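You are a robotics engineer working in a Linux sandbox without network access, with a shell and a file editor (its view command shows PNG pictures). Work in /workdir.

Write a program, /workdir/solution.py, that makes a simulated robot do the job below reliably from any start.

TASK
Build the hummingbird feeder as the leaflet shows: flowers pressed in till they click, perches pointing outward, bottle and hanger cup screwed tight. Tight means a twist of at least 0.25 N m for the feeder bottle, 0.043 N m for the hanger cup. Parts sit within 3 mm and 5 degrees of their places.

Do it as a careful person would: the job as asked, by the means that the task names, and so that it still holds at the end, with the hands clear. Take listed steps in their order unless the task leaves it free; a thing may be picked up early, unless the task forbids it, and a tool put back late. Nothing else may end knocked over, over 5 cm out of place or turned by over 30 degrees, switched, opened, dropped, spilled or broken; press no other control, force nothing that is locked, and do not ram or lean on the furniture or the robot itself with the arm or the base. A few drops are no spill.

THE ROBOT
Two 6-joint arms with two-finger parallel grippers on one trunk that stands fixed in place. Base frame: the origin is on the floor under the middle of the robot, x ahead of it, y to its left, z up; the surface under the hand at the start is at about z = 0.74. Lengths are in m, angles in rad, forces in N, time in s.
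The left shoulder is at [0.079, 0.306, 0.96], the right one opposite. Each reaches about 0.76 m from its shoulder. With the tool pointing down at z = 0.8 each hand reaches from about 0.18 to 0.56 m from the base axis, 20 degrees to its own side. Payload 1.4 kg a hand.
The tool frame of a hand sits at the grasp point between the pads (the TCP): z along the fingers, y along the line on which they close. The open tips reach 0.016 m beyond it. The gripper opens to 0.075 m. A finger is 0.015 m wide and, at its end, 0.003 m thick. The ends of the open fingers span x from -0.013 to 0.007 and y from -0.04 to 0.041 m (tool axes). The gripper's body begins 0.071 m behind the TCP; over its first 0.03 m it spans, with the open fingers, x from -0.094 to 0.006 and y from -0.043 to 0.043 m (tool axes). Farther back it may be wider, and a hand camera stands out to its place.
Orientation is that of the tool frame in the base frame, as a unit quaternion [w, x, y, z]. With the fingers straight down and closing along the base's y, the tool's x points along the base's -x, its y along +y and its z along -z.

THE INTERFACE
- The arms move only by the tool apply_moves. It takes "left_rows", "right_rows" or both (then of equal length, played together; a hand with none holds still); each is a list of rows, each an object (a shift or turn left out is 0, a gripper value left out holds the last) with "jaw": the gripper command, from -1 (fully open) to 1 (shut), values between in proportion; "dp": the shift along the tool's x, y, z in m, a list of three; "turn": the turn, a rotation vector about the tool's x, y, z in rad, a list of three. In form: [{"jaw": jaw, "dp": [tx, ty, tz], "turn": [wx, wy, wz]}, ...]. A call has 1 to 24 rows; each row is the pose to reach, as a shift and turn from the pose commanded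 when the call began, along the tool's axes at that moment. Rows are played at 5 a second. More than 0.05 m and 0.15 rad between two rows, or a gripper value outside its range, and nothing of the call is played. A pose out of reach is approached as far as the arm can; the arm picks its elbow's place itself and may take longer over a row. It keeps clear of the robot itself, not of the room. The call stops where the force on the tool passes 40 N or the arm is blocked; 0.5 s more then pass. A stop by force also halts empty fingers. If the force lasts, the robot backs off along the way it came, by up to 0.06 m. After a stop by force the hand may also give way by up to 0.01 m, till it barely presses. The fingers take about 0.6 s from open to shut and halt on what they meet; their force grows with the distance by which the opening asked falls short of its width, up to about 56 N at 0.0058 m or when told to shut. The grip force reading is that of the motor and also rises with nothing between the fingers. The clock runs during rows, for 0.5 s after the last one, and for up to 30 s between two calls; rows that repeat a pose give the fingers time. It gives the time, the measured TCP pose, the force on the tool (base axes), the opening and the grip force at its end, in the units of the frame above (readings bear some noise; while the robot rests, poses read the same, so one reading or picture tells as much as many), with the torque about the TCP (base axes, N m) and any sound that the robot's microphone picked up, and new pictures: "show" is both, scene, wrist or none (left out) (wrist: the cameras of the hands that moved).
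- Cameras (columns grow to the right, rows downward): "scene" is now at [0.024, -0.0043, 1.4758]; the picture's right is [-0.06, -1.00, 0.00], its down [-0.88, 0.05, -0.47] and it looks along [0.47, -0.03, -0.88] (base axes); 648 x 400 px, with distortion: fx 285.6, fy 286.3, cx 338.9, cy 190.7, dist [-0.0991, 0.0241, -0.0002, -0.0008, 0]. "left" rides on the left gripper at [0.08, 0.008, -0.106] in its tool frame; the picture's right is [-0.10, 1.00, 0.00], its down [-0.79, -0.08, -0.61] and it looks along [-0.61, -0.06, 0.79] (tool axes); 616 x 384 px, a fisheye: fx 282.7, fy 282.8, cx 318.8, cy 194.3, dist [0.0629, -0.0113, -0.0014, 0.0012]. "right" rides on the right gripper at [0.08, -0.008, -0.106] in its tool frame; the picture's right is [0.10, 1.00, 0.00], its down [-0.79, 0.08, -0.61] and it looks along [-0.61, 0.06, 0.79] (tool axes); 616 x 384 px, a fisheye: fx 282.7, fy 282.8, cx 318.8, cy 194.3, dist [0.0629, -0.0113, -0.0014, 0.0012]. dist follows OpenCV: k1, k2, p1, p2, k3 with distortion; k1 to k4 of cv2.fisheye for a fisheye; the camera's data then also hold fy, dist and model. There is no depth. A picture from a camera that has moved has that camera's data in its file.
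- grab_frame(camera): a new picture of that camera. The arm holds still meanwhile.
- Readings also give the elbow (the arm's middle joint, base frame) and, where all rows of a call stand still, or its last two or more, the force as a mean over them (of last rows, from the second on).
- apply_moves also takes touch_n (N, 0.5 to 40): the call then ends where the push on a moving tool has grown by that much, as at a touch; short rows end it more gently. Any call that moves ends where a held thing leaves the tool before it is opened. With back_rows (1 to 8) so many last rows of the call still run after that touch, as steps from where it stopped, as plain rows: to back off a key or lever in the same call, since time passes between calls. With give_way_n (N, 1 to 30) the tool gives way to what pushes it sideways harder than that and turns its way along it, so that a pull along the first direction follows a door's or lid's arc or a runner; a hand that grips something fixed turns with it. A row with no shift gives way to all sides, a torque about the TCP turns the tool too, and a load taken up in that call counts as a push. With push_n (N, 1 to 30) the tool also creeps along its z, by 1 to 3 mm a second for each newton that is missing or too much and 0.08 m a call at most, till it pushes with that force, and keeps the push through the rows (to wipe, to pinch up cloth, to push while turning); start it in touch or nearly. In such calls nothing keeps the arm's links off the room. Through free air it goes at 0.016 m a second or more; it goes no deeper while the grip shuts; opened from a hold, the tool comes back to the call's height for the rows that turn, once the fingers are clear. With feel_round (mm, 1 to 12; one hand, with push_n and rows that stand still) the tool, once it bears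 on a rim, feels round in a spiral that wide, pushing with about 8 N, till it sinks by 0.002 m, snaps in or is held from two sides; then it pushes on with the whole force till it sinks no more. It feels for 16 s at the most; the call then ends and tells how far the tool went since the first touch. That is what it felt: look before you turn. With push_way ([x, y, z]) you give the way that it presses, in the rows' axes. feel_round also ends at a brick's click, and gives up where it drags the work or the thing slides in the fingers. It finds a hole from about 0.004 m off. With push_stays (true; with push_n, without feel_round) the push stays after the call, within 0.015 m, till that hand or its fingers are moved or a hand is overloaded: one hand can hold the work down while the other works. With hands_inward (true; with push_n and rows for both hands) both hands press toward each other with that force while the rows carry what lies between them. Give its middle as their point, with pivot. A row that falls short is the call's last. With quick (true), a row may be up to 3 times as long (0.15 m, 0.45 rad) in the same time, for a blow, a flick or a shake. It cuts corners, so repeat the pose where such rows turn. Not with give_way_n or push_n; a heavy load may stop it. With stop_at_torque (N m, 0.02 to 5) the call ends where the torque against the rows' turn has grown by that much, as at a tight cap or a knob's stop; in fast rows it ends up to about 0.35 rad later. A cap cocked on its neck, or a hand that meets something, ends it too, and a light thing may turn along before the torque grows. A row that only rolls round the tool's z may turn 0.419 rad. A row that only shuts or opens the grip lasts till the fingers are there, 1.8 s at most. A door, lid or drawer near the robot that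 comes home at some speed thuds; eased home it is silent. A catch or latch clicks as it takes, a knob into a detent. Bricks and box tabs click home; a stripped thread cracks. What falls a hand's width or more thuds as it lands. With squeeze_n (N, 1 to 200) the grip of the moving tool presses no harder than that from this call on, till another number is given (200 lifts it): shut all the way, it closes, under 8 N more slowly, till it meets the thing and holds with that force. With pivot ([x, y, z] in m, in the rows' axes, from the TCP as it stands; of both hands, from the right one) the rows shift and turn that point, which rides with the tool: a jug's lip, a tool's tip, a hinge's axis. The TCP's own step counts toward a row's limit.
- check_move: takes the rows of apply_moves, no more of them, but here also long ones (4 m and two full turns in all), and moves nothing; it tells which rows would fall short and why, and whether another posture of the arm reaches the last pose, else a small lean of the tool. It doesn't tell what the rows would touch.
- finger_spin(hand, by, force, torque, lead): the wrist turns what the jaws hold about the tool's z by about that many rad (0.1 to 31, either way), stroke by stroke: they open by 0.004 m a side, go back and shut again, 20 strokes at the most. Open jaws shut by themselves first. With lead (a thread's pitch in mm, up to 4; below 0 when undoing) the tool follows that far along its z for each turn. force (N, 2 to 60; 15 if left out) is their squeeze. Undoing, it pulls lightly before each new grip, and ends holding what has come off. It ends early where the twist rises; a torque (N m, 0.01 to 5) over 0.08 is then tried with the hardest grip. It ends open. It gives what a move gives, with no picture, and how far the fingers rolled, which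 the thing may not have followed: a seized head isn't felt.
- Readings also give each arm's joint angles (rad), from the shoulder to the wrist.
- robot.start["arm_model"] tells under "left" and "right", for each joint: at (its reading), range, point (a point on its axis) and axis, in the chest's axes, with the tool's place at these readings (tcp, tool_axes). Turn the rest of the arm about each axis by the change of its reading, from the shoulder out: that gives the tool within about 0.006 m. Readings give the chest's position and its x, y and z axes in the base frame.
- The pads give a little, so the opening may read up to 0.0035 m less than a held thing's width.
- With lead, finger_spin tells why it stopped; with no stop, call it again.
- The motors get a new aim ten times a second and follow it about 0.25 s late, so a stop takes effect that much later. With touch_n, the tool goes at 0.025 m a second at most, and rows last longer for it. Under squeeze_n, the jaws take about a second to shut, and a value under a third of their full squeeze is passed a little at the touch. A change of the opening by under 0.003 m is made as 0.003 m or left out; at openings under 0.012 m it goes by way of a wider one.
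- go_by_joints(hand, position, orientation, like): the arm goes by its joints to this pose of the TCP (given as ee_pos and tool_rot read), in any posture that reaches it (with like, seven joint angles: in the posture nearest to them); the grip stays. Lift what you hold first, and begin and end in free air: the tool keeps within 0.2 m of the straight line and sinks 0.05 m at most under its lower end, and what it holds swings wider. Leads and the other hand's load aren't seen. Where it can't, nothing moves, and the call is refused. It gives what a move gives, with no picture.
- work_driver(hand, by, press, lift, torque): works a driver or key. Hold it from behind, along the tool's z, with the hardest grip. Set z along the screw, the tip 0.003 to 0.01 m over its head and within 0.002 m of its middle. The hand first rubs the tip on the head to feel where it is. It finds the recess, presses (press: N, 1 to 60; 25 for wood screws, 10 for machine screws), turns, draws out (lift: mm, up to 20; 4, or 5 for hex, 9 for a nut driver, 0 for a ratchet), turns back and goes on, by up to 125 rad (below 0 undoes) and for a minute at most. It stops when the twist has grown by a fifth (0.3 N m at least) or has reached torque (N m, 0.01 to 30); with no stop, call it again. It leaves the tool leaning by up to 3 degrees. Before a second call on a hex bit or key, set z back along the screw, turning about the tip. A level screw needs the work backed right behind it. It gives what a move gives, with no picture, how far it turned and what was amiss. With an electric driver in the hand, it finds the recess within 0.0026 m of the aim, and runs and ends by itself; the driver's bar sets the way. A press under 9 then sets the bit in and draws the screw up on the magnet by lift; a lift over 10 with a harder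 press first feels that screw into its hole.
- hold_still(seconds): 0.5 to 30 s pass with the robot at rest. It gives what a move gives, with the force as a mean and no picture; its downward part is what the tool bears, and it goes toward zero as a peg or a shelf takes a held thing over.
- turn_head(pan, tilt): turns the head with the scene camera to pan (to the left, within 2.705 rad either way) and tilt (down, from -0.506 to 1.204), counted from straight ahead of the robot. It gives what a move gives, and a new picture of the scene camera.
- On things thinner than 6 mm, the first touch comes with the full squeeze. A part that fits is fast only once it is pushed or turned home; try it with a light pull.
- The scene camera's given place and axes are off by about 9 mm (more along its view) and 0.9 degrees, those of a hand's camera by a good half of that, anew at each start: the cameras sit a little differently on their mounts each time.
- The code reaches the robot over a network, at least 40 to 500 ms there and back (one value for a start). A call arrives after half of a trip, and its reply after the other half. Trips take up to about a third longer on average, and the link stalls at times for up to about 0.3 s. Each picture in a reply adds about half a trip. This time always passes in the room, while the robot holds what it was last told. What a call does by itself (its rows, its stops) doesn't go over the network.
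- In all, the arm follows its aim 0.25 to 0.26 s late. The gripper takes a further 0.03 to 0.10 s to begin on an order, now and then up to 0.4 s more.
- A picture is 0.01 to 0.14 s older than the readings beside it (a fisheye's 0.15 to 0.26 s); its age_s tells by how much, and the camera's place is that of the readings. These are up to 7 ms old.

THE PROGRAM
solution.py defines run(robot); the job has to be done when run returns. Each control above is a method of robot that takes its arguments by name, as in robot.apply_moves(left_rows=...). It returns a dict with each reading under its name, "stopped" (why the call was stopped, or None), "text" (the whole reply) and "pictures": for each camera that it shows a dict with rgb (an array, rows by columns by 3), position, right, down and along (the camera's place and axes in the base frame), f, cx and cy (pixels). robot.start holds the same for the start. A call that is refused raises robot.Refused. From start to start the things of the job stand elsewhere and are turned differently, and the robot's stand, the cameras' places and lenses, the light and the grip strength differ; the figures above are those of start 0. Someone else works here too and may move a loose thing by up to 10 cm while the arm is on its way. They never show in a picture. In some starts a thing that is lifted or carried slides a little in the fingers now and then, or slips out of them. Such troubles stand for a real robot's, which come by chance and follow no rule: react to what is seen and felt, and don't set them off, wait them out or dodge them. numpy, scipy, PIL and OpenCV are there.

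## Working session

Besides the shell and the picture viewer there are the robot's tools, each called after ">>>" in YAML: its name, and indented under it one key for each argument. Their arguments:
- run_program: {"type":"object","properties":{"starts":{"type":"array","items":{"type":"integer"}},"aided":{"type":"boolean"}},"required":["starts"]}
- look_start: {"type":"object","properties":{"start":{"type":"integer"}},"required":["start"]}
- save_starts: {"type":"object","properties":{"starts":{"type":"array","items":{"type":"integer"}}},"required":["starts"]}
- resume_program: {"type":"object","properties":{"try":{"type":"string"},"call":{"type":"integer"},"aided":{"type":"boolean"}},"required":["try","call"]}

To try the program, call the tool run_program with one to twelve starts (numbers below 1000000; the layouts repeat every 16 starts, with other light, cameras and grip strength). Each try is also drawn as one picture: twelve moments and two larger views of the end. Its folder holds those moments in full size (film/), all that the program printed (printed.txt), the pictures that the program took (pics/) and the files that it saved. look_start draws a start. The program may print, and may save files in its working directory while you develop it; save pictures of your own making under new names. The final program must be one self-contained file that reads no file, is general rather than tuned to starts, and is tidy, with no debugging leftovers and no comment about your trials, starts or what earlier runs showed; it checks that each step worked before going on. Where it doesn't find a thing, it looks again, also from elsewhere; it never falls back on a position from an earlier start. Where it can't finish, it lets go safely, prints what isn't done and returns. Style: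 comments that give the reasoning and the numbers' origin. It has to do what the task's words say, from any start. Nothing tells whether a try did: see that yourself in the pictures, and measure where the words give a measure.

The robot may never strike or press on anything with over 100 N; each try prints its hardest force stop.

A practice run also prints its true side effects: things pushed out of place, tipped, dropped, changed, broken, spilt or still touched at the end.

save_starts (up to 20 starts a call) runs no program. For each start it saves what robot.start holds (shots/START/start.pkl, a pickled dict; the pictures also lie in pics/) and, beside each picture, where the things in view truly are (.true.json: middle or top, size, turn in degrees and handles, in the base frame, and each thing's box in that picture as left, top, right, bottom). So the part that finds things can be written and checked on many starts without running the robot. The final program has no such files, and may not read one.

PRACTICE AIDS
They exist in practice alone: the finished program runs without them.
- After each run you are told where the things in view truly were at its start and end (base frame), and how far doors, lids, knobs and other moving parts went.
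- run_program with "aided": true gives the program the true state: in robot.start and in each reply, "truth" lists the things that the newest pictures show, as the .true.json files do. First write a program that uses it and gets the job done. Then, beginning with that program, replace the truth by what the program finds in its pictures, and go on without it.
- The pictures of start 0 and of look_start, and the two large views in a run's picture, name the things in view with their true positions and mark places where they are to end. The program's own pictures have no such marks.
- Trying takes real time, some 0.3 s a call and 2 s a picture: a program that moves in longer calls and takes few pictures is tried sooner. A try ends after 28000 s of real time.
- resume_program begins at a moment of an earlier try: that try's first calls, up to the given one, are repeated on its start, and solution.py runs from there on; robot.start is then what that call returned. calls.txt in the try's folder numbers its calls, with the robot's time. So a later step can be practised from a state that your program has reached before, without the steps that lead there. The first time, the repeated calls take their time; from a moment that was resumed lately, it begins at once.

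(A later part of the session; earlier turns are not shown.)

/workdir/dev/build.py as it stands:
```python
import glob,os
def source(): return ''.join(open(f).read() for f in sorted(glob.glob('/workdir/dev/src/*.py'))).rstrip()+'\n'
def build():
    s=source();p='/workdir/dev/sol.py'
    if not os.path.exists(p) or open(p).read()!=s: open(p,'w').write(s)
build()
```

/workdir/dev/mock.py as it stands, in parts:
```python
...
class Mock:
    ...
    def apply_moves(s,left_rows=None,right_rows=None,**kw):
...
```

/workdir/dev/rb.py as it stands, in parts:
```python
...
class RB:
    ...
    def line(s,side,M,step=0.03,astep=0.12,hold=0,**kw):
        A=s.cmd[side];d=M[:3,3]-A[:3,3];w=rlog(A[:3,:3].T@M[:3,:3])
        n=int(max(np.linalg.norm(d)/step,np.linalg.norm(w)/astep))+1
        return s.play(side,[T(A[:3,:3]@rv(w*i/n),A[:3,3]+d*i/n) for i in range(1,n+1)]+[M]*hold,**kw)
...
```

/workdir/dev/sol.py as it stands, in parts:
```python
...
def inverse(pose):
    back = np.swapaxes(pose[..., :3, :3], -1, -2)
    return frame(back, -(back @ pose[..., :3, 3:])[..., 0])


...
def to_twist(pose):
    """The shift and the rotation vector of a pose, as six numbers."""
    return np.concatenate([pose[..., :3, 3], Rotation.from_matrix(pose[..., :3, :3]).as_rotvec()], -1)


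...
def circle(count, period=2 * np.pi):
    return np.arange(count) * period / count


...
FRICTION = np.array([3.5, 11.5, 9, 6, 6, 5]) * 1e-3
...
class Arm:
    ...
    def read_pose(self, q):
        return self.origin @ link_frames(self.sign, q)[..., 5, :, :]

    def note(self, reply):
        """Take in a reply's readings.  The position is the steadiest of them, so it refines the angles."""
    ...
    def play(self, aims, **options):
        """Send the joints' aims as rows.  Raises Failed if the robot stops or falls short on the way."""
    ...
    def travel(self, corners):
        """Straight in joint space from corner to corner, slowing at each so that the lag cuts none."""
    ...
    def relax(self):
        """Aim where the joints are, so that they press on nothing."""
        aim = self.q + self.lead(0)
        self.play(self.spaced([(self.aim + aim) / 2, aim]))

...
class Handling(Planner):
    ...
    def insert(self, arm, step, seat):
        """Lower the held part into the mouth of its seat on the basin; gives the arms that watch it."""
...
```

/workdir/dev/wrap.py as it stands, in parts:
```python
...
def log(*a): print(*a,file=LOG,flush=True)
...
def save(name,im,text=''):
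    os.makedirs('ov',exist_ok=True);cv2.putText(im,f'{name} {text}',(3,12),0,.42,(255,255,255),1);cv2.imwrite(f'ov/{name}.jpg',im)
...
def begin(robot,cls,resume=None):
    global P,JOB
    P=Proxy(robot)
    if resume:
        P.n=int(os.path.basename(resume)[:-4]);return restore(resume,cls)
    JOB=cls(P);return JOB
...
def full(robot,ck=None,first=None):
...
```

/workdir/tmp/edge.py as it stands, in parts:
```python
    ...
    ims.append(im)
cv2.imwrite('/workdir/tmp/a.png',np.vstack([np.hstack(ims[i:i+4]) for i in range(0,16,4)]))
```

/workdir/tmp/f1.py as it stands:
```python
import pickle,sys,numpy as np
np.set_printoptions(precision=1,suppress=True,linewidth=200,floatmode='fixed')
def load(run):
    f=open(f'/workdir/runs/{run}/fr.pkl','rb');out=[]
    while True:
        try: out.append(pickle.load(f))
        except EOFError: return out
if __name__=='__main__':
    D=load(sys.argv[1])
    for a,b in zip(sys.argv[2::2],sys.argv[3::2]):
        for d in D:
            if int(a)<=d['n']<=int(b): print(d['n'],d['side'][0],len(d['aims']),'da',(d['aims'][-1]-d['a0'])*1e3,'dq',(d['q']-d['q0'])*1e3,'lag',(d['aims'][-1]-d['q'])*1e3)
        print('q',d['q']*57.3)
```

```bash
grep "^S" /workdir/runs/038*/log.txt
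```

```text
S 2 10   2.1  -4.5   2.4 |   2.7  -5.9   2.9 |   2.4  -5.9   3.0   q    9.1    6.9   -9.0
S 2 10  -0.5 -23.5  13.2 |  -0.5 -23.6  13.0 |   0.2 -24.1  13.2   q   11.3   35.1  -19.2
S 2 10   0.6 -17.2  10.7 |   0.7 -17.1  10.7 |   0.8 -17.0  10.7   q   10.7   38.0  -16.7
S 2 10   0.3  -9.2   8.1 |   0.4  -9.1   8.0 |   0.4  -9.1   8.0   q   11.1   40.1  -14.0
S 2 -10   2.5  -4.4  -2.1 |   2.6   5.9  -4.2 |   2.4   6.6  -4.6   q    9.1   14.4   -1.4
S 2 -10  -0.3 -13.4  10.1 |  -0.3 -13.4  10.1 |  -0.3 -13.5   9.9   q   11.8   24.5  -15.9
S 2 -10   3.3 -11.3   3.9 |   2.3  -9.8   3.3 |   2.3  -9.7   3.4   q    9.2   10.7   -9.4
S 2 -10   2.6   7.3  -2.7 |   2.8   7.2  -2.8 |   2.6   7.3  -2.7   q    8.9  -16.3   -3.3
S 2 -10  -3.9  -4.9   3.3 |  -3.9  -5.0   3.2 |  -3.9  -5.0   3.2   q   15.4  -14.0   -9.2
S 2 -10  -1.5   6.0  -1.0 |  -1.8   5.9  -0.9 |  -2.0   5.8  -0.8   q   13.5  -34.8   -5.2
S 2 20  -2.5   9.6  -5.8 |  -3.1  10.2  -6.1 |  -3.1  10.2  -6.1   q   14.6  -19.2    0.1
S 2 4  -4.6  11.1  -3.7 |  -4.6  11.1  -3.7 |  -4.7  11.1  -3.7   q   16.2  -16.1   -2.3
S 2 4  -6.4  -8.0   8.0 |  -5.7  -8.6   7.8 |  -5.6  -8.5   8.0   q   17.1    7.5  -14.0
S 2 4  -4.2   6.7  -5.9 |  -3.4   5.1  -5.7 |  -3.5   5.2  -5.6   q   15.0   -2.2   -0.4
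S 2 4  -6.4   1.7   3.6 |  -5.8   0.4   4.2 |  -5.9   0.3   3.9   q   17.4    6.7   -9.9
S 2 4  -5.5   7.4  -3.1 |  -5.5   7.4  -3.1 |  -5.5   7.4  -3.1   q   17.0    3.6   -2.9
S 1 10   3.8   1.5   1.4 |   3.7   1.5   1.5 |   3.6   1.5   1.5   q   17.9    9.5   -7.5
S 1 10  11.0  -4.7   5.5 |  10.9  -4.8   5.4 |  10.8  -4.9   5.3   q   20.7   15.9  -11.3
S 1 10  18.3 -14.7  11.4 |  18.1 -14.9  11.3 |  18.1 -15.5  12.4   q   23.4   26.5  -18.4
S 1 10  12.7  -5.9   3.1 |  11.9  -4.6   2.6 |  11.9  -4.6   2.6   q   39.6   15.6   -8.6
S 1 -10  -2.5   9.7  -6.4 |  -2.5   9.7  -6.4 |  -2.7   9.7  -6.3   q   44.2    1.3    0.3
S 1 -10 -12.7  17.3  -9.3 | -12.6  17.4  -9.4 | -13.0  18.2  -9.5   q   44.5   -7.2    3.5
S 1 -10 -22.1  18.6  -7.3 | -22.0  18.7  -7.3 | -21.9  18.8  -7.4   q   43.4   -7.8    1.4
S 1 -10 -29.7  19.8 -13.3 | -29.4  20.0 -13.0 | -29.2  20.2 -12.9   q   40.7   -9.2    6.9
S 1 -10 -32.8  20.0 -12.8 | -32.7  20.0 -12.8 | -32.6  20.1 -12.8   q   34.1   -9.1    6.8
S 1 -10 -31.1  17.7 -11.2 | -31.0  17.9 -11.1 | -26.9  19.7 -13.1   q   18.4   -8.7    7.1
S 1 20  -4.0  -8.1   2.4 |  -4.2  -8.1   2.5 |  -4.1  -8.3   2.3   q   15.6   19.3   -8.3
S 1 4  -0.3 -11.3   7.5 |  -0.5 -11.3   7.6 |  -0.4 -11.4   7.5   q   15.9   22.4  -13.5
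S 1 4   3.7 -25.1  10.6 |   4.0 -25.3  10.7 |   4.2 -25.3  10.7   q   15.3   36.3  -16.7
S 1 4   9.8 -14.5   9.8 |   9.1 -13.1   9.5 |   9.2 -13.0   9.4   q   14.3   24.0  -15.4
S 3 8   3.3   5.9   2.0 |   3.3   5.9   2.0 |   3.2   5.9   2.1   q   20.3    5.1   -0.1
S 3 8   2.6   6.0   8.6 |   2.6   5.6   8.0 |   2.5   5.4   8.0   q   21.0    5.6    2.0
S 3 8   3.4   3.3   0.4 |   3.6   3.3   0.3 |   3.5   3.5   0.6   q   20.0    7.5   17.4
S 3 -8   1.3  10.7  -6.5 |   1.5   9.9  -6.3 |   1.4   9.8  -6.3   q   22.1    1.2   16.3
S 3 -8   2.0   8.2 -12.1 |   1.9   8.3 -11.9 |   1.8   8.2 -11.9   q   21.7    2.8   13.9
S 3 -8  -6.7  17.0  -7.9 |  -6.8  16.8  -8.0 |  -6.3  15.5  -7.4   q   29.8   -4.5    1.4
S 3 -8  -4.5  10.9 -12.6 |  -4.5  10.9 -12.6 |  -4.5  11.1 -12.4   q   28.0   -0.1   -1.6
S 2 10  -7.5   5.6  -1.6 |  -7.2   5.2  -1.3 |  -7.1   5.0  -1.5   q   -4.4   14.0    7.5
S 2 10  -6.1   2.4   0.2 |  -4.8   1.1   1.9 |  -4.7   0.9   1.8   q   -6.8   28.1    4.2
S 2 10  -4.9   4.3   1.6 |  -4.9   4.3   1.6 |  -4.9   4.3   1.6   q   -6.6   34.7    4.4
S 2 10  -4.5   4.6   1.9 |  -4.5   4.5   1.8 |  -4.5   4.5   1.8   q   -7.0   44.5    4.2
S 2 -10  -4.5  -5.4  -0.1 |  -4.7  -4.7   0.4 |  -4.5  -4.6   0.3   q   -7.0   43.6    5.7
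S 2 -10  -3.8 -11.9  -0.2 |  -3.7 -11.8  -0.3 |  -3.6 -11.6  -0.3   q   -7.9   40.6    6.3
S 2 -10  -3.9  -3.9  -0.6 |  -4.3  -2.9  -0.8 |  -4.3  -2.6  -0.6   q   -7.2   21.6    6.6
S 2 -10  -3.9 -10.6   1.8 |  -3.6 -10.1   1.7 |  -3.5 -10.0   1.6   q   -8.0   19.0    4.4
S 2 -10  -3.8  -6.8   1.7 |  -3.9  -6.6   1.8 |  -3.8  -6.4   1.9   q   -7.7    5.4    4.1
S 2 -10  -3.0 -15.1   2.1 |  -3.0 -15.0   2.1 |  -3.4 -13.9   1.5   q   -8.1    2.9    4.5
S 2 20  -2.6   2.4   2.0 |  -2.7   1.8   1.9 |  -2.7   1.8   1.9   q   -8.8    7.2    4.1
S 2 4  -2.7   5.5   1.8 |  -2.8   5.3   1.8 |  -2.8   5.2   1.8   q   -8.7    7.8    4.2
S 2 4  -2.9   8.4   0.9 |  -2.9   8.3   0.8 |  -2.9   8.3   0.8   q   -8.6    8.7    5.2
S 2 4  -3.1  10.1   0.4 |  -3.0   9.9   0.3 |  -3.2   9.8   0.4   q   -8.3   11.2    5.6
S 2 4  -2.7   9.2   0.4 |  -3.1   9.2   0.3 |  -3.0   9.0   0.1   q   -8.5   16.0    5.9
S 2 4  -2.4   9.6   0.8 |  -2.3   9.4   0.6 |  -2.5   9.5   0.3   q   -9.0   19.5    5.7
S 1 10   6.8   7.5   2.2 |   6.7   7.4   1.8 |   6.6   7.2   1.8   q   -8.1   21.8    4.2
S 1 10   3.3   5.7  -4.2 |   3.3   5.8  -4.1 |   3.3   5.8  -4.1   q    5.2   23.2   10.1
S 1 10   7.8   4.1   0.1 |   7.6   4.0   0.3 |   7.4   4.1  -0.1   q   11.1   24.9    6.1
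S 1 10  10.8   4.2   3.1 |  10.9   4.0   3.0 |  10.8   3.9   3.1   q   17.7   25.1    2.9
S 1 -10  -0.2   4.0  -0.5 |  -0.4   4.0  -0.3 |  -0.4   4.0  -0.3   q   18.9   25.0    6.3
S 1 -10  -9.7   4.3   1.8 | -10.0   4.3   1.5 |  -9.4   3.9   1.5   q   17.9   25.1    4.5
S 1 -10 -13.1   5.3  -0.0 | -13.0   5.2  -0.1 | -12.3   4.3   0.3   q   10.8   24.7    5.7
S 1 -10 -15.8   5.8  -1.8 | -15.8   5.8  -1.8 | -15.7   5.7  -1.9   q    4.2   23.3    7.9
S 1 -10 -17.4   5.6  -2.1 | -17.1   5.5  -2.3 | -17.1   5.5  -2.3   q   -4.4   23.5    8.3
S 1 -10 -15.7   5.9  -1.7 | -15.5   6.0  -1.8 | -15.5   6.0  -1.8   q  -16.0   23.0    7.8
S 1 20   4.3   4.0   0.3 |   4.4   3.8   0.2 |   4.4   3.8   0.2   q  -15.9   25.2    5.8
S 1 4   8.3   2.6   1.1 |   8.1   2.7   0.8 |   8.0   2.6   0.8   q  -15.5   26.4    5.2
S 1 4   8.0   2.0   0.2 |   7.1   2.5  -0.1 |   7.1   2.5  -0.1   q  -10.6   26.5    6.1
S 1 4  10.9   2.5   0.1 |  10.9   2.5   0.1 |  11.0   2.4  -0.1   q  -10.5   26.6    6.1
S 3 8  10.9   2.3   1.1 |  10.7   2.2   1.2 |  10.8   2.1   1.1   q  -10.3   26.9   12.9
S 3 8  10.8   2.2   6.6 |  10.6   2.1   6.7 |  10.7   1.9   6.6   q  -10.2   27.1   15.4
S 3 8   7.2   2.0   1.3 |   7.1   2.2   1.4 |   7.1   2.2   1.4   q   -6.6   26.8   28.6
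S 3 -8   2.1   2.0  -4.9 |   2.3   2.1  -5.0 |   2.2   2.2  -4.9   q   -1.7   26.8   26.9
S 3 -8   2.8   2.6  -8.0 |   3.0   2.7  -8.0 |   2.9   2.9  -7.9   q   -2.4   26.1   21.9
S 3 -8   2.5   2.3  -9.8 |   2.5   2.3  -9.8 |   2.5   2.3  -9.8   q   -2.0   26.7   15.8
S 3 -8   2.5   2.9 -14.3 |   2.0   3.9 -14.8 |   1.9   4.0 -14.7   q   -1.4   25.0   12.7
```

```bash
cd /workdir/tmp/m; cat > ../f3.py <<'E'
import sys;sys.path.insert(0,'/workdir/tmp');sys.path.insert(0,'/workdir/dev')
from f1 import *
import glob
from sol import *
A=[];B=[]
for r in sorted(glob.glob('/workdir/runs/037*')):
    for d in load(r.split('/')[-1]):
        if abs(np.array(d['F'])).max()>4: continue
        da=d['aims'][-1]-d['a0'];dq=d['q']-d['q0'];lag=d['aims'][-1]-d['q']
        if abs(d['aims']-d['a0']).max()<1e-9: A.append(np.r_[d['q'][2],dq*1e3])
        elif len(d['aims'])>5 and abs(dq[1:4]).min()>.05: B.append(np.r_[d['q'][2],lag*1e3-np.sign(d['aims'][-3]-d['aims'][-6])*FRICTION*1e3,np.sign(d['aims'][-3]-d['aims'][-6])])
A=np.array(A);B=np.array(B)
for lo,hi in ((0,.9),(.9,1.2),(1.2,1.6),(1.6,2),(2,3)):
    a=A[(A[:,0]>lo)&(A[:,0]<=hi)];b=B[(B[:,0]>lo)&(B[:,0]<=hi)]
    print(lo,hi,len(a),'zero-move dq sd',a[:,1:].std(0),'| long',len(b),'mean',b[:,1:7].mean(0),'sd',b[:,1:7].std(0),'corr34 %.2f corr23 %.2f'%(np.corrcoef(b[:,3],b[:,4])[0,1],np.corrcoef(b[:,3],b[:,2])[0,1]))
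E
OMP_NUM_THREADS=1 python ../f3.py
```

```text
0 0.9 15 zero-move dq sd [ 1.1  3.6 10.0  5.1  0.8  0.6] | long 65 mean [-0.0  1.4 -0.5 -0.5  0.3  1.0] sd [ 1.9  6.5 10.7  7.5  3.2  2.9] corr34 -0.87 corr23 -0.82
0.9 1.2 32 zero-move dq sd [0.6 1.3 1.6 2.8 1.1 0.9] | long 71 mean [ 0.3  0.0 -0.3 -2.0  0.1 -0.4] sd [2.2 5.3 6.6 5.2 3.1 3.1] corr34 -0.74 corr23 -0.64
1.2 1.6 31 zero-move dq sd [1.1 1.5 2.5 2.7 1.2 1.6] | long 75 mean [ 0.1  0.1 -1.8  0.1 -0.5 -0.3] sd [2.3 4.5 5.1 4.5 3.9 3.2] corr34 -0.67 corr23 -0.70
1.6 2 61 zero-move dq sd [2.1 2.7 3.9 3.0 2.1 2.4] | long 169 mean [-0.8  0.3 -1.7 -0.2 -0.9 -0.3] sd [2.6 3.4 3.9 3.9 3.1 3.3] corr34 -0.56 corr23 -0.47
2 3 27 zero-move dq sd [1.0 0.7 1.5 2.3 2.4 1.6] | long 87 mean [-0.0 -0.5 -2.2 -0.9 -1.7 -0.4] sd [2.8 4.0 3.7 4.6 4.3 3.2] corr34 -0.63 corr23 -0.28
```

```bash
cat > /workdir/solution.py <<'E'
import sys; sys.path.insert(0,'/workdir/dev')
from wrap import *
def run(robot):
    job=begin(robot,Job);arm=job.left;R=job.robot;rec=[]
    for q in ([.69,1.05,.45,1.3,1.84,-1.59],):
        q=np.array(q);arm.travel([q]);arm.relax()
        for n,reps in ((1,14),(3,14),(8,8)):
            for k in range(reps):
                arm.play(np.array([arm.aim]*n))
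                log('S',n,((arm.aim-arm.q)*1e3).round(1),(to_twist(inverse(arm.read_pose(arm.aim))@arm.read_pose(arm.q))*1e3).round(1))
        for k in range(6):
            arm.note(R.hold_still(seconds=1));log('S','hold',((arm.aim-arm.q)*1e3).round(1))
        for k in range(6):
            job.right.play(np.array([job.right.aim]*3));arm.note(R.last);log('S','other',((arm.aim-arm.q)*1e3).round(1))
        for k in range(10):
            arm.note(R.apply_moves(left_rows=[{}]*3));log('S','empty',((arm.aim-arm.q)*1e3).round(1))
        for k in range(10):
            arm.note(R.apply_moves(left_rows=[{}]*3,touch_n=20));log('S','touch',((arm.aim-arm.q)*1e3).round(1))
        log('S',R.last['text'])
E
```

```text
(no output)
```

>>> run_program:
  starts: [48]

```text
start 48: the program ran to its end; ended at 113 s after 73 calls; force stops 0; side effects: none; picture: runs/039_start48/film.png
truly, at the start (base frame, m): feeder basin middle [0.497, -0.066, 0.76], turned 170.0 degrees; feeder cover middle [0.427, 0.24, 0.749], turned -121.0 degrees; feeder perch middle [0.526, -0.517, 0.747], turned 135.0 degrees; feeder perch middle [0.503, -0.237, 0.754], turned 57.0 degrees; feeder perch middle [0.437, -0.424, 0.747], turned -76.0 degrees; feeder flower middle [0.537, 0.044, 0.752], turned 21.0 degrees; feeder flower middle [0.582, 0.303, 0.76], turned 163.0 degrees; feeder flower middle [0.595, 0.153, 0.752], turned -148.0 degrees; feeder bottle middle [0.36, -0.111, 0.767], turned 82.0 degrees; hanger cup middle [0.363, -0.239, 0.763], turned 65.0 degrees; bottle rack middle [0.43, -0.26, 0.755], turned -90.0 degrees; perch board middle [0.555, -0.33, 0.755], turned -90.0 degrees; flower board middle [0.559, 0.215, 0.752], turned -91.0 degrees
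truly, at the end (base frame, m): feeder basin middle [0.497, -0.066, 0.76], turned 170.0 degrees; feeder cover middle [0.427, 0.24, 0.749], turned -121.0 degrees; feeder perch middle [0.526, -0.517, 0.747], turned 135.0 degrees; feeder perch middle [0.503, -0.237, 0.754], turned 57.0 degrees; feeder perch middle [0.437, -0.424, 0.747], turned -76.0 degrees; feeder flower middle [0.537, 0.044, 0.752], turned 21.0 degrees; feeder flower middle [0.582, 0.303, 0.76], turned 163.0 degrees; feeder flower middle [0.595, 0.153, 0.752], turned -148.0 degrees; feeder bottle middle [0.36, -0.111, 0.767], turned 82.0 degrees; hanger cup middle [0.363, -0.239, 0.763], turned 65.0 degrees; feeder leaflet middle [0.729, 0.15, 0.873], turned -90.0 degrees; flower board middle [0.559, 0.215, 0.752], turned -91.0 degrees; bottle rack middle [0.43, -0.26, 0.755], turned -90.0 degrees; perch board middle [0.555, -0.33, 0.755], turned -90.0 degrees; water filter leaflet middle [0.731, -0.29, 0.873], turned 90.0 degrees; filter base middle [0.915, -0.07, 0.765], turned 90.0 degrees
```

```bash
grep -A30 "^S" /workdir/runs/039*/log.txt | sed 's/  */ /g'
```

```text
S 1 [ 0.3 -21.7 -0.7 -5.6 -0.8 0. ] [-2.8 -5.5 10.8 27. 0.4 7.2]
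S 1 [ 0.3 -21.4 -1.4 -5.3 -0.8 0. ] [-2.8 -5.5 10.9 27.1 0.4 7.3]
S 1 [ 0.3 -21.3 -1.3 -5.4 -0.8 0. ] [-2.8 -5.5 10.8 27. 0.4 7.2]
S 1 [ 0.3 -21.3 -1.3 -5.4 -0.8 0. ] [-2.8 -5.5 10.8 27. 0.4 7.2]
S 1 [ 0.2 -21.2 -1.4 -5.5 -0.8 -0. ] [-2.8 -5.5 10.7 27.1 0.4 7.3]
S 1 [ 0.2 -20.5 -2. -5.5 -0.7 0. ] [-2.8 -5.5 10.6 27. 0.2 7.3]
S 1 [ 0.3 -20.5 -2. -5.6 -0.7 0. ] [-2.7 -5.5 10.6 27.1 0.3 7.2]
S 1 [ 0.3 -19.7 -3.4 -5.1 -0.8 0.1] [-2.7 -5.6 10.5 27.2 0.3 7.3]
S 1 [ 0.2 -19.6 -3.4 -5.2 -0.8 0. ] [-2.8 -5.6 10.5 27.3 0.3 7.4]
S 1 [ 0.2 -19.6 -3.4 -5.2 -0.8 0. ] [-2.8 -5.6 10.5 27.3 0.3 7.4]
S 1 [ 0.2 -19.5 -3.4 -5.3 -0.8 0. ] [-2.7 -5.6 10.4 27.2 0.3 7.3]
S 1 [ 0.2 -19.5 -3.4 -5.3 -0.8 0. ] [-2.7 -5.6 10.4 27.2 0.3 7.3]
S 1 [ 0.2 -19.4 -3.3 -5.3 -0.8 0. ] [-2.7 -5.6 10.3 27. 0.4 7.3]
S 1 [ 0.2 -18.2 -5.4 -4.7 -0.7 0.1] [-2.7 -5.7 10.2 27.2 0.2 7.4]
S 3 [ 0.1 -18.1 -5.4 -4.8 -0.7 0. ] [-2.8 -5.7 10.2 27.4 0.2 7.5]
S 3 [ 0.2 -18.1 -5.5 -4.9 -0.7 0. ] [-2.7 -5.7 10.2 27.5 0.3 7.4]
S 3 [ 0.2 -17.9 -5.4 -5. -0.7 0. ] [-2.7 -5.7 10.1 27.4 0.3 7.4]
S 3 [ 0.2 -17.8 -5.4 -5. -0.7 0. ] [-2.6 -5.7 10. 27.2 0.3 7.4]
S 3 [ 0.1 -17.7 -5.4 -5.2 -0.7 -0. ] [-2.7 -5.7 10. 27.4 0.3 7.4]
S 3 [ 0.1 -16.9 -6.7 -4.5 -0.6 -0.1] [-2.7 -5.7 9.9 27.1 0.1 7.3]
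S 3 [ 0.2 -16.2 -7.3 -4.4 -0.4 -0. ] [-2.6 -5.7 9.7 27. -0. 7.2]
S 3 [ 0.2 -16.2 -7.3 -4.4 -0.4 -0. ] [-2.6 -5.7 9.7 27. -0. 7.2]
S 3 [ 0.2 -16.1 -7.2 -4.5 -0.4 -0. ] [-2.6 -5.6 9.7 26.8 -0. 7.2]
S 3 [ 0.1 -16.1 -7.1 -4.3 -0.4 0. ] [-2.6 -5.5 9.6 26.4 -0. 7.2]
S 3 [ 0. -16. -7.1 -4.4 -0.4 -0. ] [-2.7 -5.6 9.6 26.6 -0.1 7.3]
S 3 [ 0.2 -15.8 -7.1 -4.5 -0.5 -0. ] [-2.6 -5.6 9.5 26.6 0. 7.2]
S 3 [ 0.2 -15.1 -8.1 -4.3 -0.4 0. ] [-2.5 -5.6 9.4 26.5 -0. 7.2]
S 3 [ 0.2 -15. -8.1 -4.3 -0.5 0.1] [-2.5 -5.6 9.3 26.4 0. 7.2]
S 8 [ 0.1 -14.8 -8. -4.3 -0.5 0.1] [-2.5 -5.5 9.2 26.2 0. 7.2]
S 8 [ 0.1 -14.6 -8. -4.5 -0.5 0. ] [-2.5 -5.6 9.1 26.2 0. 7.2]
S 8 [ 0.4 -14. -8.5 -3.9 -0.7 -0. ] [-2.2 -5.4 9. 25.6 0.3 6.7]
S 8 [ 0.4 -12.6 -10.5 -3.3 -0.6 0.1] [-2.2 -5.5 8.7 25.5 0.2 6.7]
S 8 [ 0.4 -12.4 -10.4 -3.4 -0.6 0.1] [-2.2 -5.5 8.6 25.4 0.3 6.7]
S 8 [ 0.4 -12.3 -10.4 -3.4 -0.6 0.1] [-2.1 -5.4 8.6 25.2 0.3 6.7]
S 8 [ 0.1 -11.9 -10.2 -3.5 -1.1 0.1] [-2.2 -5.3 8.3 24.7 0.6 6.8]
S 8 [ 0.1 -11.2 -10.8 -3.4 -0.9 0.1] [-2.1 -5.3 8.1 24.5 0.5 6.8]
S hold [ 0. -11. -10.8 -3.6 -0.9 0.1]
S hold [ 0. -10.9 -10.8 -3.6 -1. 0.1]
S hold [ 0. -10.7 -10.7 -3.7 -1. 0.1]
S hold [ -0. -10. -12.1 -3.2 -1.1 0.1]
S hold [ 0.1 -10.2 -12. -3. -1. 0.2]
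S hold [ 0.1 -10. -12. -3. -1.1 0.2]
S other [ 0.1 -9.3 -12.6 -3. -0.9 0.2]
S other [ 0.1 -9.3 -12.6 -3. -0.9 0.2]
S other [ 0.2 -9.2 -12.4 -2.8 -0.7 0.1]
S other [ 0.1 -9. -12.4 -2.8 -0.7 0.2]
S other [ 0.1 -8.9 -12.3 -2.9 -0.7 0.2]
S other [ -0.1 -8.8 -12.2 -2.7 -0.7 0.2]
S empty [ -0.1 -8.8 -12.2 -2.7 -0.7 0.2]
S empty [ -0.1 -8.7 -12.2 -2.7 -0.7 0.2]
S empty [ -0.1 -8.6 -12.1 -2.8 -0.7 0.2]
S empty [ -0.1 -8.2 -12.4 -2.8 -0.7 0.2]
S empty [ -0.1 -8.2 -12.4 -2.8 -0.7 0.2]
S empty [ -0.1 -8. -12.3 -2.8 -0.7 0.2]
S empty [ -0.1 -7.9 -12.3 -2.8 -0.7 0.2]
S empty [ -0.3 -7.8 -12.4 -3.1 -0.7 0.1]
S empty [ -0.3 -7.1 -13.7 -2.4 -0.5 0.1]
S empty [ -0.3 -7. -13.7 -2.5 -0.5 0.1]
S touch [ -0.3 -6.8 -13.6 -2.5 -0.5 0.1]
S touch [ -0.3 -6.7 -13.6 -2.5 -0.6 0.1]
S touch [ -0.2 -6.6 -14.1 -1.5 -0.6 0. ]
S touch [ -0.2 -5.9 -14.7 -1.4 -0.5 0.1]
S touch [ -0.2 -5.8 -14.6 -1.5 -0.5 0.1]
S touch [ -0.3 -5.8 -14.6 -1.4 -0.5 0.1]
S touch [ 0.1 -5.5 -14.4 -1.3 -0.6 0.2]
S touch [ 0.1 -5.3 -14.3 -1.4 -0.6 0.3]
S touch [ 0. -5.2 -14.3 -1.4 -0.6 0.3]
S touch [ 0. -5.2 -14.2 -1.1 -0.8 0.2]
S time_s: 113.1
left_ee_pos: [0.5501, 0.0093, 0.9503]
left_tool_rot: [0.084, 0.88, 0.429, 0.188]
left_force: [0.4, -0.9, 0.1]
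left_mean force: [0.58, -0.54, 0.02]
left_moment: [-0.02, 0.0, 0.0]
left_width: 0.075
left_finger_force: 0.0
left_joint angles: [0.688, 1.077, 0.0, 0.428, 1.319, 1.841, -1.59]
left_elbow: [0.255, 0.1401, 1.0851]
right_ee_pos: [0.3199, -0.2304, 0.9972]
right_tool_rot: [0.002, -0.001, 1.0, 0.004]
right_force: [-0.5, 0.0, -0.4]
right_mean force: [-0.02, 0.02, -0.08]
right_moment: [-0.03, 0.02, 0.0]
right_width: 0.075
right_finger_force: 0.0
right_joint angles: [0.222, 0.148, 0.0, 1.599, 1.391, 1.564, 0.222]
right_elbow: [0.117, -0.287, 1.2209]
left joints allow a turn about the tool's z of: [0.349, 0.0]
chest position: [-0.0001, -0.0001, 0.96]
chest axes: [[1.0, 0.0, 0.0], [0.0, 1.0, 0.0], [0.0, 0.0, 1.0]]
head pan, tilt: [0.0, 1.0]
```

```bash
cat > /workdir/solution.py <<'E'
import sys; sys.path.insert(0,'/workdir/dev')
from wrap import *
def run(robot):
    job=begin(robot,Job);arm=job.left;R=job.robot;rec=[]
    q=np.array([.69,1.05,.55,1.25,1.84,-1.59]);arm.travel([q]);arm.relax();A=arm.aim.copy()
    def show(t): log('S',t,((arm.q-arm.aim)*1e3).round(1))
    B=A+[0,0,.08,0,0,0]
    for k in range(6):
        for aim in (B,A):
            arm.play(np.array([(arm.aim+aim)/2,aim,aim]))
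        show('AB3')
    for k in range(6):
        for aim in (B,A):
            arm.play(np.array([aim]))
        show('AB1')
    for k in range(6):
        arm.play(np.array([B,B,B,A]));show('BBBA')
    for k in range(6):
        arm.play(np.array([B,B,B,A,A,A,A]));show('BBBAAAA')
    for k in range(10):
        arm.play(np.array([A+[0,0,0,0,0,.002*(k+1)]]*2));show('roll')
    for k in range(10):
        arm.play(np.array([arm.aim+[0,0,0,0,0,.0002]]*2));show('tiny')
    for k in range(6):
        for aim in (B,A):
            pose=arm.read_pose(aim);arm.aim=aim
            arm.note(R.go_by_joints(hand='left',position=pose[:3,3].tolist(),like=np.insert(aim,2,0).tolist(),orientation=np.roll(Rotation.from_matrix(pose[:3,:3]).as_quat(),1).tolist()))
        show('gbj')
E
```

```text
(no output)
```

>>> run_program:
  starts: [48]

```text
start 48: the program ran to its end; ended at 102 s after 72 calls; force stops 0; side effects: none; picture: runs/040_start48/film.png
truly, at the start (base frame, m): feeder basin middle [0.497, -0.066, 0.76], turned 170.0 degrees; feeder cover middle [0.427, 0.24, 0.749], turned -121.0 degrees; feeder perch middle [0.526, -0.517, 0.747], turned 135.0 degrees; feeder perch middle [0.503, -0.237, 0.754], turned 57.0 degrees; feeder perch middle [0.437, -0.424, 0.747], turned -76.0 degrees; feeder flower middle [0.537, 0.044, 0.752], turned 21.0 degrees; feeder flower middle [0.582, 0.303, 0.76], turned 163.0 degrees; feeder flower middle [0.595, 0.153, 0.752], turned -148.0 degrees; feeder bottle middle [0.36, -0.111, 0.767], turned 82.0 degrees; hanger cup middle [0.363, -0.239, 0.763], turned 65.0 degrees; bottle rack middle [0.43, -0.26, 0.755], turned -90.0 degrees; perch board middle [0.555, -0.33, 0.755], turned -90.0 degrees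; flower board middle [0.559, 0.215, 0.752], turned -91.0 degrees
truly, at the end (base frame, m): feeder basin middle [0.497, -0.066, 0.76], turned 170.0 degrees; feeder cover middle [0.427, 0.24, 0.749], turned -121.0 degrees; feeder perch middle [0.526, -0.517, 0.747], turned 135.0 degrees; feeder perch middle [0.503, -0.237, 0.754], turned 57.0 degrees; feeder perch middle [0.437, -0.424, 0.747], turned -76.0 degrees; feeder flower middle [0.537, 0.044, 0.752], turned 21.0 degrees; feeder flower middle [0.582, 0.303, 0.76], turned 163.0 degrees; feeder flower middle [0.595, 0.153, 0.752], turned -148.0 degrees; feeder bottle middle [0.36, -0.111, 0.767], turned 82.0 degrees; hanger cup middle [0.363, -0.239, 0.763], turned 65.0 degrees; feeder leaflet middle [0.729, 0.15, 0.873], turned -90.0 degrees; flower board middle [0.559, 0.215, 0.752], turned -91.0 degrees; bottle rack middle [0.43, -0.26, 0.755], turned -90.0 degrees; perch board middle [0.555, -0.33, 0.755], turned -90.0 degrees; water filter leaflet middle [0.731, -0.29, 0.873], turned 90.0 degrees; filter base middle [0.915, -0.07, 0.765], turned 90.0 degrees
```

```bash
grep "^S" /workdir/runs/040*/log.txt | sed 's/  */ /g'
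```

```text
S AB3 [ -1.8 -15.5 4.7 -2.1 0.1 -1.2]
S AB3 [-1.1 -9.5 0.2 -0.2 -0.4 -1.6]
S AB3 [ 0.8 -8.3 1.4 -3.7 -0.3 0.1]
S AB3 [ 0.4 -3.7 -1.4 1.9 -0.8 -1.3]
S AB3 [-0.6 -0.6 12.3 0.1 0. -1.2]
S AB3 [ -2.6 2.7 31.6 -13.7 -0.3 -1.4]
S AB1 [-3.8 -1.3 21.1 -2.6 0.3 -1.4]
S AB1 [-4.8 -1.3 15.3 -3.9 -0.8 -1.7]
S AB1 [ -1.4 -4.9 52.9 -22.5 -0.1 -1.5]
S AB1 [ -0.3 -16. 57.4 -21.2 -0.2 -1.2]
S AB1 [ -1.1 -17. 26. -13.9 -0.1 -1.1]
S AB1 [ -0.6 -5.4 50.4 -20.9 -0. -1.6]
S BBBA [ -1.2 -0.9 -12. 2. -0.2 -1.7]
S BBBA [ -1.7 -1.2 29.8 -10.2 -0.1 -1.3]
S BBBA [ 0.3 -2.4 16.5 -1.8 -0.1 -1.4]
S BBBA [ 0.4 -25.6 29.8 -12.6 -0.1 0.1]
S BBBA [-0.9 2. 3.9 7.6 -0.2 -1.2]
S BBBA [ 0.1 29. -46.9 21.2 1.1 -1.2]
S BBBAAAA [ -2.7 64.5 -130.8 69.8 0.1 -1.9]
S BBBAAAA [ 0.7 23.6 -25.7 16. -0.4 -1.3]
S BBBAAAA [ 0.3 -19.1 21.1 -9.9 -0.1 -1.2]
S BBBAAAA [ 1.8 -16.2 -1.4 2.3 -0.1 0.3]
S BBBAAAA [ 0.4 15.1 -57.6 33.5 0. 0.2]
S BBBAAAA [ -1.9 23.6 -29.4 16.5 0.1 -1.6]
S roll [ -1. 20.4 -15.3 9.8 0.1 -1.8]
S roll [ -0.7 20.6 -15.9 10.8 0.1 -3.8]
S roll [ 0.1 18.6 -11.6 9.1 0. -6.2]
S roll [-0.3 3.9 15.6 -3.5 0.1 -6.4]
S roll [-0.3 1.9 21.2 -8.6 0. -6.2]
S roll [-0.3 1.8 21.2 -8.6 0. -8.2]
S roll [ 0.5 -3.9 30.7 -11.8 -0.2 -8.5]
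S roll [ 0.3 -5.4 -10.3 7.7 0.3 -7.5]
S roll [ -0.6 -2.9 -16.2 10.6 -0. -9.3]
S roll [ -1.5 -0.4 -11.4 9.3 -0.3 -7.7]
S tiny [ -1.7 -0.4 -11.4 9.4 -0.2 -7.9]
S tiny [ -1.6 -0.7 -10.7 9.2 -0.2 -8.1]
S tiny [ -0. -0.1 -11.9 10.4 -0.3 -6.5]
S tiny [ -0.7 -0.5 -10.6 9.1 -0.3 -6.1]
S tiny [ -0.7 -0.5 -10.6 9.1 -0.3 -6.3]
S tiny [ -0.7 -0.4 -10.6 9. -0.3 -6.5]
S tiny [ -0.7 -0.4 -10.6 9. -0.3 -6.7]
S tiny [-1. -2.3 -6.7 6.8 -0.3 -7. ]
S tiny [-1. -2.3 -6.7 6.8 -0.3 -7.2]
S tiny [-1. -1.7 -8. 7.4 -0.3 -7.4]
S gbj [ -0.3 -6.2 22.8 -10.1 0.1 3.5]
S gbj [-1.2 -3.6 -1.7 3.4 0.1 3.1]
S gbj [ 1.2 -2. 10.5 -2.1 0.1 3.4]
S gbj [ 1.6 -7.3 24.4 -9. 0.9 0.9]
S gbj [ -2.8 -5.8 21.1 -10. -0.2 0.2]
S gbj [ -0.3 -14.9 14.5 -8.4 0.1 0.6]
```

```bash
cat > /workdir/solution.py <<'E'
import sys; sys.path.insert(0,'/workdir/dev')
from wrap import *
def run(robot):
    job=begin(robot,Job);arm=job.left;R=job.robot;rec=[]
    q=np.array([.69,1.05,.55,1.25,1.84,-1.59]);arm.travel([q]);arm.relax();A=arm.aim.copy()
    def series(name,step,n):
        out=[]
        for k in range(8):
            s=(-1)**k*np.array(step)
            arm.note(R.apply_moves(left_rows=[{'dp':(s[:3]*(i+1)).tolist(),'turn':(s[3:]*(i+1)).tolist()} for i in range(n)]));out.append((arm.q-A)[2]*1e3)
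        log('S',name,step,n,np.round(out),'sd %.1f'%np.std(np.diff(out)))
    for w in (.0005,.0009,.0015,.003,.01): series('roll',[0,0,0,0,0,w],1)
    for d in (.00005,.00009,.00019,.0004,.0009,.002): series('y',[0,d,0,0,0,0],1)
    for w in (.0002,.0009): series('roll',[0,0,0,0,0,w],10)
    for d in (.00005,.00019): series('y',[0,d,0,0,0,0],10)
E
```

```text
(no output)
```

>>> run_program:
  starts: [48]

```text
start 48: the program ran to its end; ended at 193 s after 125 calls; force stops 0; side effects: none; picture: runs/041_start48/film.png
truly, at the start (base frame, m): feeder basin middle [0.497, -0.066, 0.76], turned 170.0 degrees; feeder cover middle [0.427, 0.24, 0.749], turned -121.0 degrees; feeder perch middle [0.526, -0.517, 0.747], turned 135.0 degrees; feeder perch middle [0.503, -0.237, 0.754], turned 57.0 degrees; feeder perch middle [0.437, -0.424, 0.747], turned -76.0 degrees; feeder flower middle [0.537, 0.044, 0.752], turned 21.0 degrees; feeder flower middle [0.582, 0.303, 0.76], turned 163.0 degrees; feeder flower middle [0.595, 0.153, 0.752], turned -148.0 degrees; feeder bottle middle [0.36, -0.111, 0.767], turned 82.0 degrees; hanger cup middle [0.363, -0.239, 0.763], turned 65.0 degrees; bottle rack middle [0.43, -0.26, 0.755], turned -90.0 degrees; perch board middle [0.555, -0.33, 0.755], turned -90.0 degrees; flower board middle [0.559, 0.215, 0.752], turned -91.0 degrees
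truly, at the end (base frame, m): feeder basin middle [0.497, -0.066, 0.76], turned 170.0 degrees; feeder cover middle [0.427, 0.24, 0.749], turned -121.0 degrees; feeder perch middle [0.526, -0.517, 0.747], turned 135.0 degrees; feeder perch middle [0.503, -0.237, 0.754], turned 57.0 degrees; feeder perch middle [0.437, -0.424, 0.747], turned -76.0 degrees; feeder flower middle [0.537, 0.044, 0.752], turned 21.0 degrees; feeder flower middle [0.582, 0.303, 0.76], turned 163.0 degrees; feeder flower middle [0.595, 0.153, 0.752], turned -148.0 degrees; feeder bottle middle [0.36, -0.111, 0.767], turned 82.0 degrees; hanger cup middle [0.363, -0.239, 0.763], turned 65.0 degrees; feeder leaflet middle [0.729, 0.15, 0.873], turned -90.0 degrees; flower board middle [0.559, 0.215, 0.752], turned -91.0 degrees; bottle rack middle [0.43, -0.26, 0.755], turned -90.0 degrees; perch board middle [0.555, -0.33, 0.755], turned -90.0 degrees; water filter leaflet middle [0.731, -0.29, 0.873], turned 90.0 degrees; filter base middle [0.915, -0.07, 0.765], turned 90.0 degrees
```

```bash
grep "^S" /workdir/runs/041*/log.txt | sed 's/  */ /g'
```

```text
S roll [0, 0, 0, 0, 0, 0.0005] 1 [-7. -7. 22. 23. 23. 26. 26. 18.] sd 10.6
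S roll [0, 0, 0, 0, 0, 0.0009] 1 [ -4. -15. -15. -14. -13. -12. -11. -11.] sd 4.1
S roll [0, 0, 0, 0, 0, 0.0015] 1 [-11. -11. -11. 7. -17. -12. -12. -12.] sd 11.7
S roll [0, 0, 0, 0, 0, 0.003] 1 [-12. -5. -6. -11. -11. -5. -7. -17.] sd 5.5
S roll [0, 0, 0, 0, 0, 0.01] 1 [ -9. 13. -10. 38. 17. -14. 14. 36.] sd 28.2
S y [0, 5e-05, 0, 0, 0, 0] 1 [36. 36. 16. 5. 9. 3. 3. 3.] sd 7.6
S y [0, 9e-05, 0, 0, 0, 0] 1 [3. 3. 5. 5. 7. 5. 5. 5.] sd 1.5
S y [0, 0.00019, 0, 0, 0, 0] 1 [ 7. 3. -24. -32. -16. -16. -16. -14.] sd 12.2
S y [0, 0.0004, 0, 0, 0, 0] 1 [-10. -3. 1. 4. 4. 2. 5. 5.] sd 2.7
S y [0, 0.0009, 0, 0, 0, 0] 1 [ -4. -8. -12. 1. 11. 13. -1. -1.] sd 8.4
S y [0, 0.002, 0, 0, 0, 0] 1 [-36. -0. -43. 2. -42. -2. -18. 10.] sd 36.7
S roll [0, 0, 0, 0, 0, 0.0002] 10 [ 3. 16. 26. 30. 30. 18. 17. 14.] sd 7.9
S roll [0, 0, 0, 0, 0, 0.0009] 10 [-2. -5. 24. 2. 10. -3. 21. -9.] sd 21.1
S y [0, 5e-05, 0, 0, 0, 0] 10 [-9. -0. 11. -8. 4. -1. -6. 1.] sd 10.6
S y [0, 0.00019, 0, 0, 0, 0] 10 [-67. -23. -46. -3. -29. 3. -42. 20.] sd 39.4
```

```bash
cd /workdir/tmp/m; cat > ../f4.py <<'E'
import sys;sys.path.insert(0,'/workdir/tmp')
from f1 import *
import glob,cv2
S=[]
for r in sorted(glob.glob('/workdir/runs/037*')):
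    for d in load(r.split('/')[-1]):
        if len(d['aims'])==3 and abs(np.array(d['F'])).max()<2.2 and d['held'] not in('bottle',): S.append(np.r_[(d['aims'][-1]-d['q0'])*1e3,(d['q']-d['q0'])*1e3,d['q'][2],int(r[-2:])])
S=np.array(S);print(len(S));np.save('S.npy',S)
ims=[]
for j in range(6):
    im=np.full((400,420,3),255,np.uint8);cv2.line(im,(0,200),(420,200),(200,200,200));cv2.line(im,(210,0),(210,400),(200,200,200));cv2.line(im,(10,400),(410,0),(200,200,200))
    for t in range(-30,31,10): cv2.line(im,(210+6*t,196),(210+6*t,204),(0,0,0))
    for s in S: cv2.circle(im,(int(210+6*s[j]),int(200-6*s[6+j])),2,(0,0,255) if s[12]<1.0 else (0,160,0) if s[12]<1.5 else (255,0,0),-1)
    cv2.putText(im,f'j{j+1}',(5,20),0,.6,(0,0,0));ims.append(im)
cv2.imwrite('/workdir/tmp/a.png',np.vstack([np.hstack(ims[:3]),np.hstack(ims[3:])]))
E
python ../f4.py
```

```text
839
```

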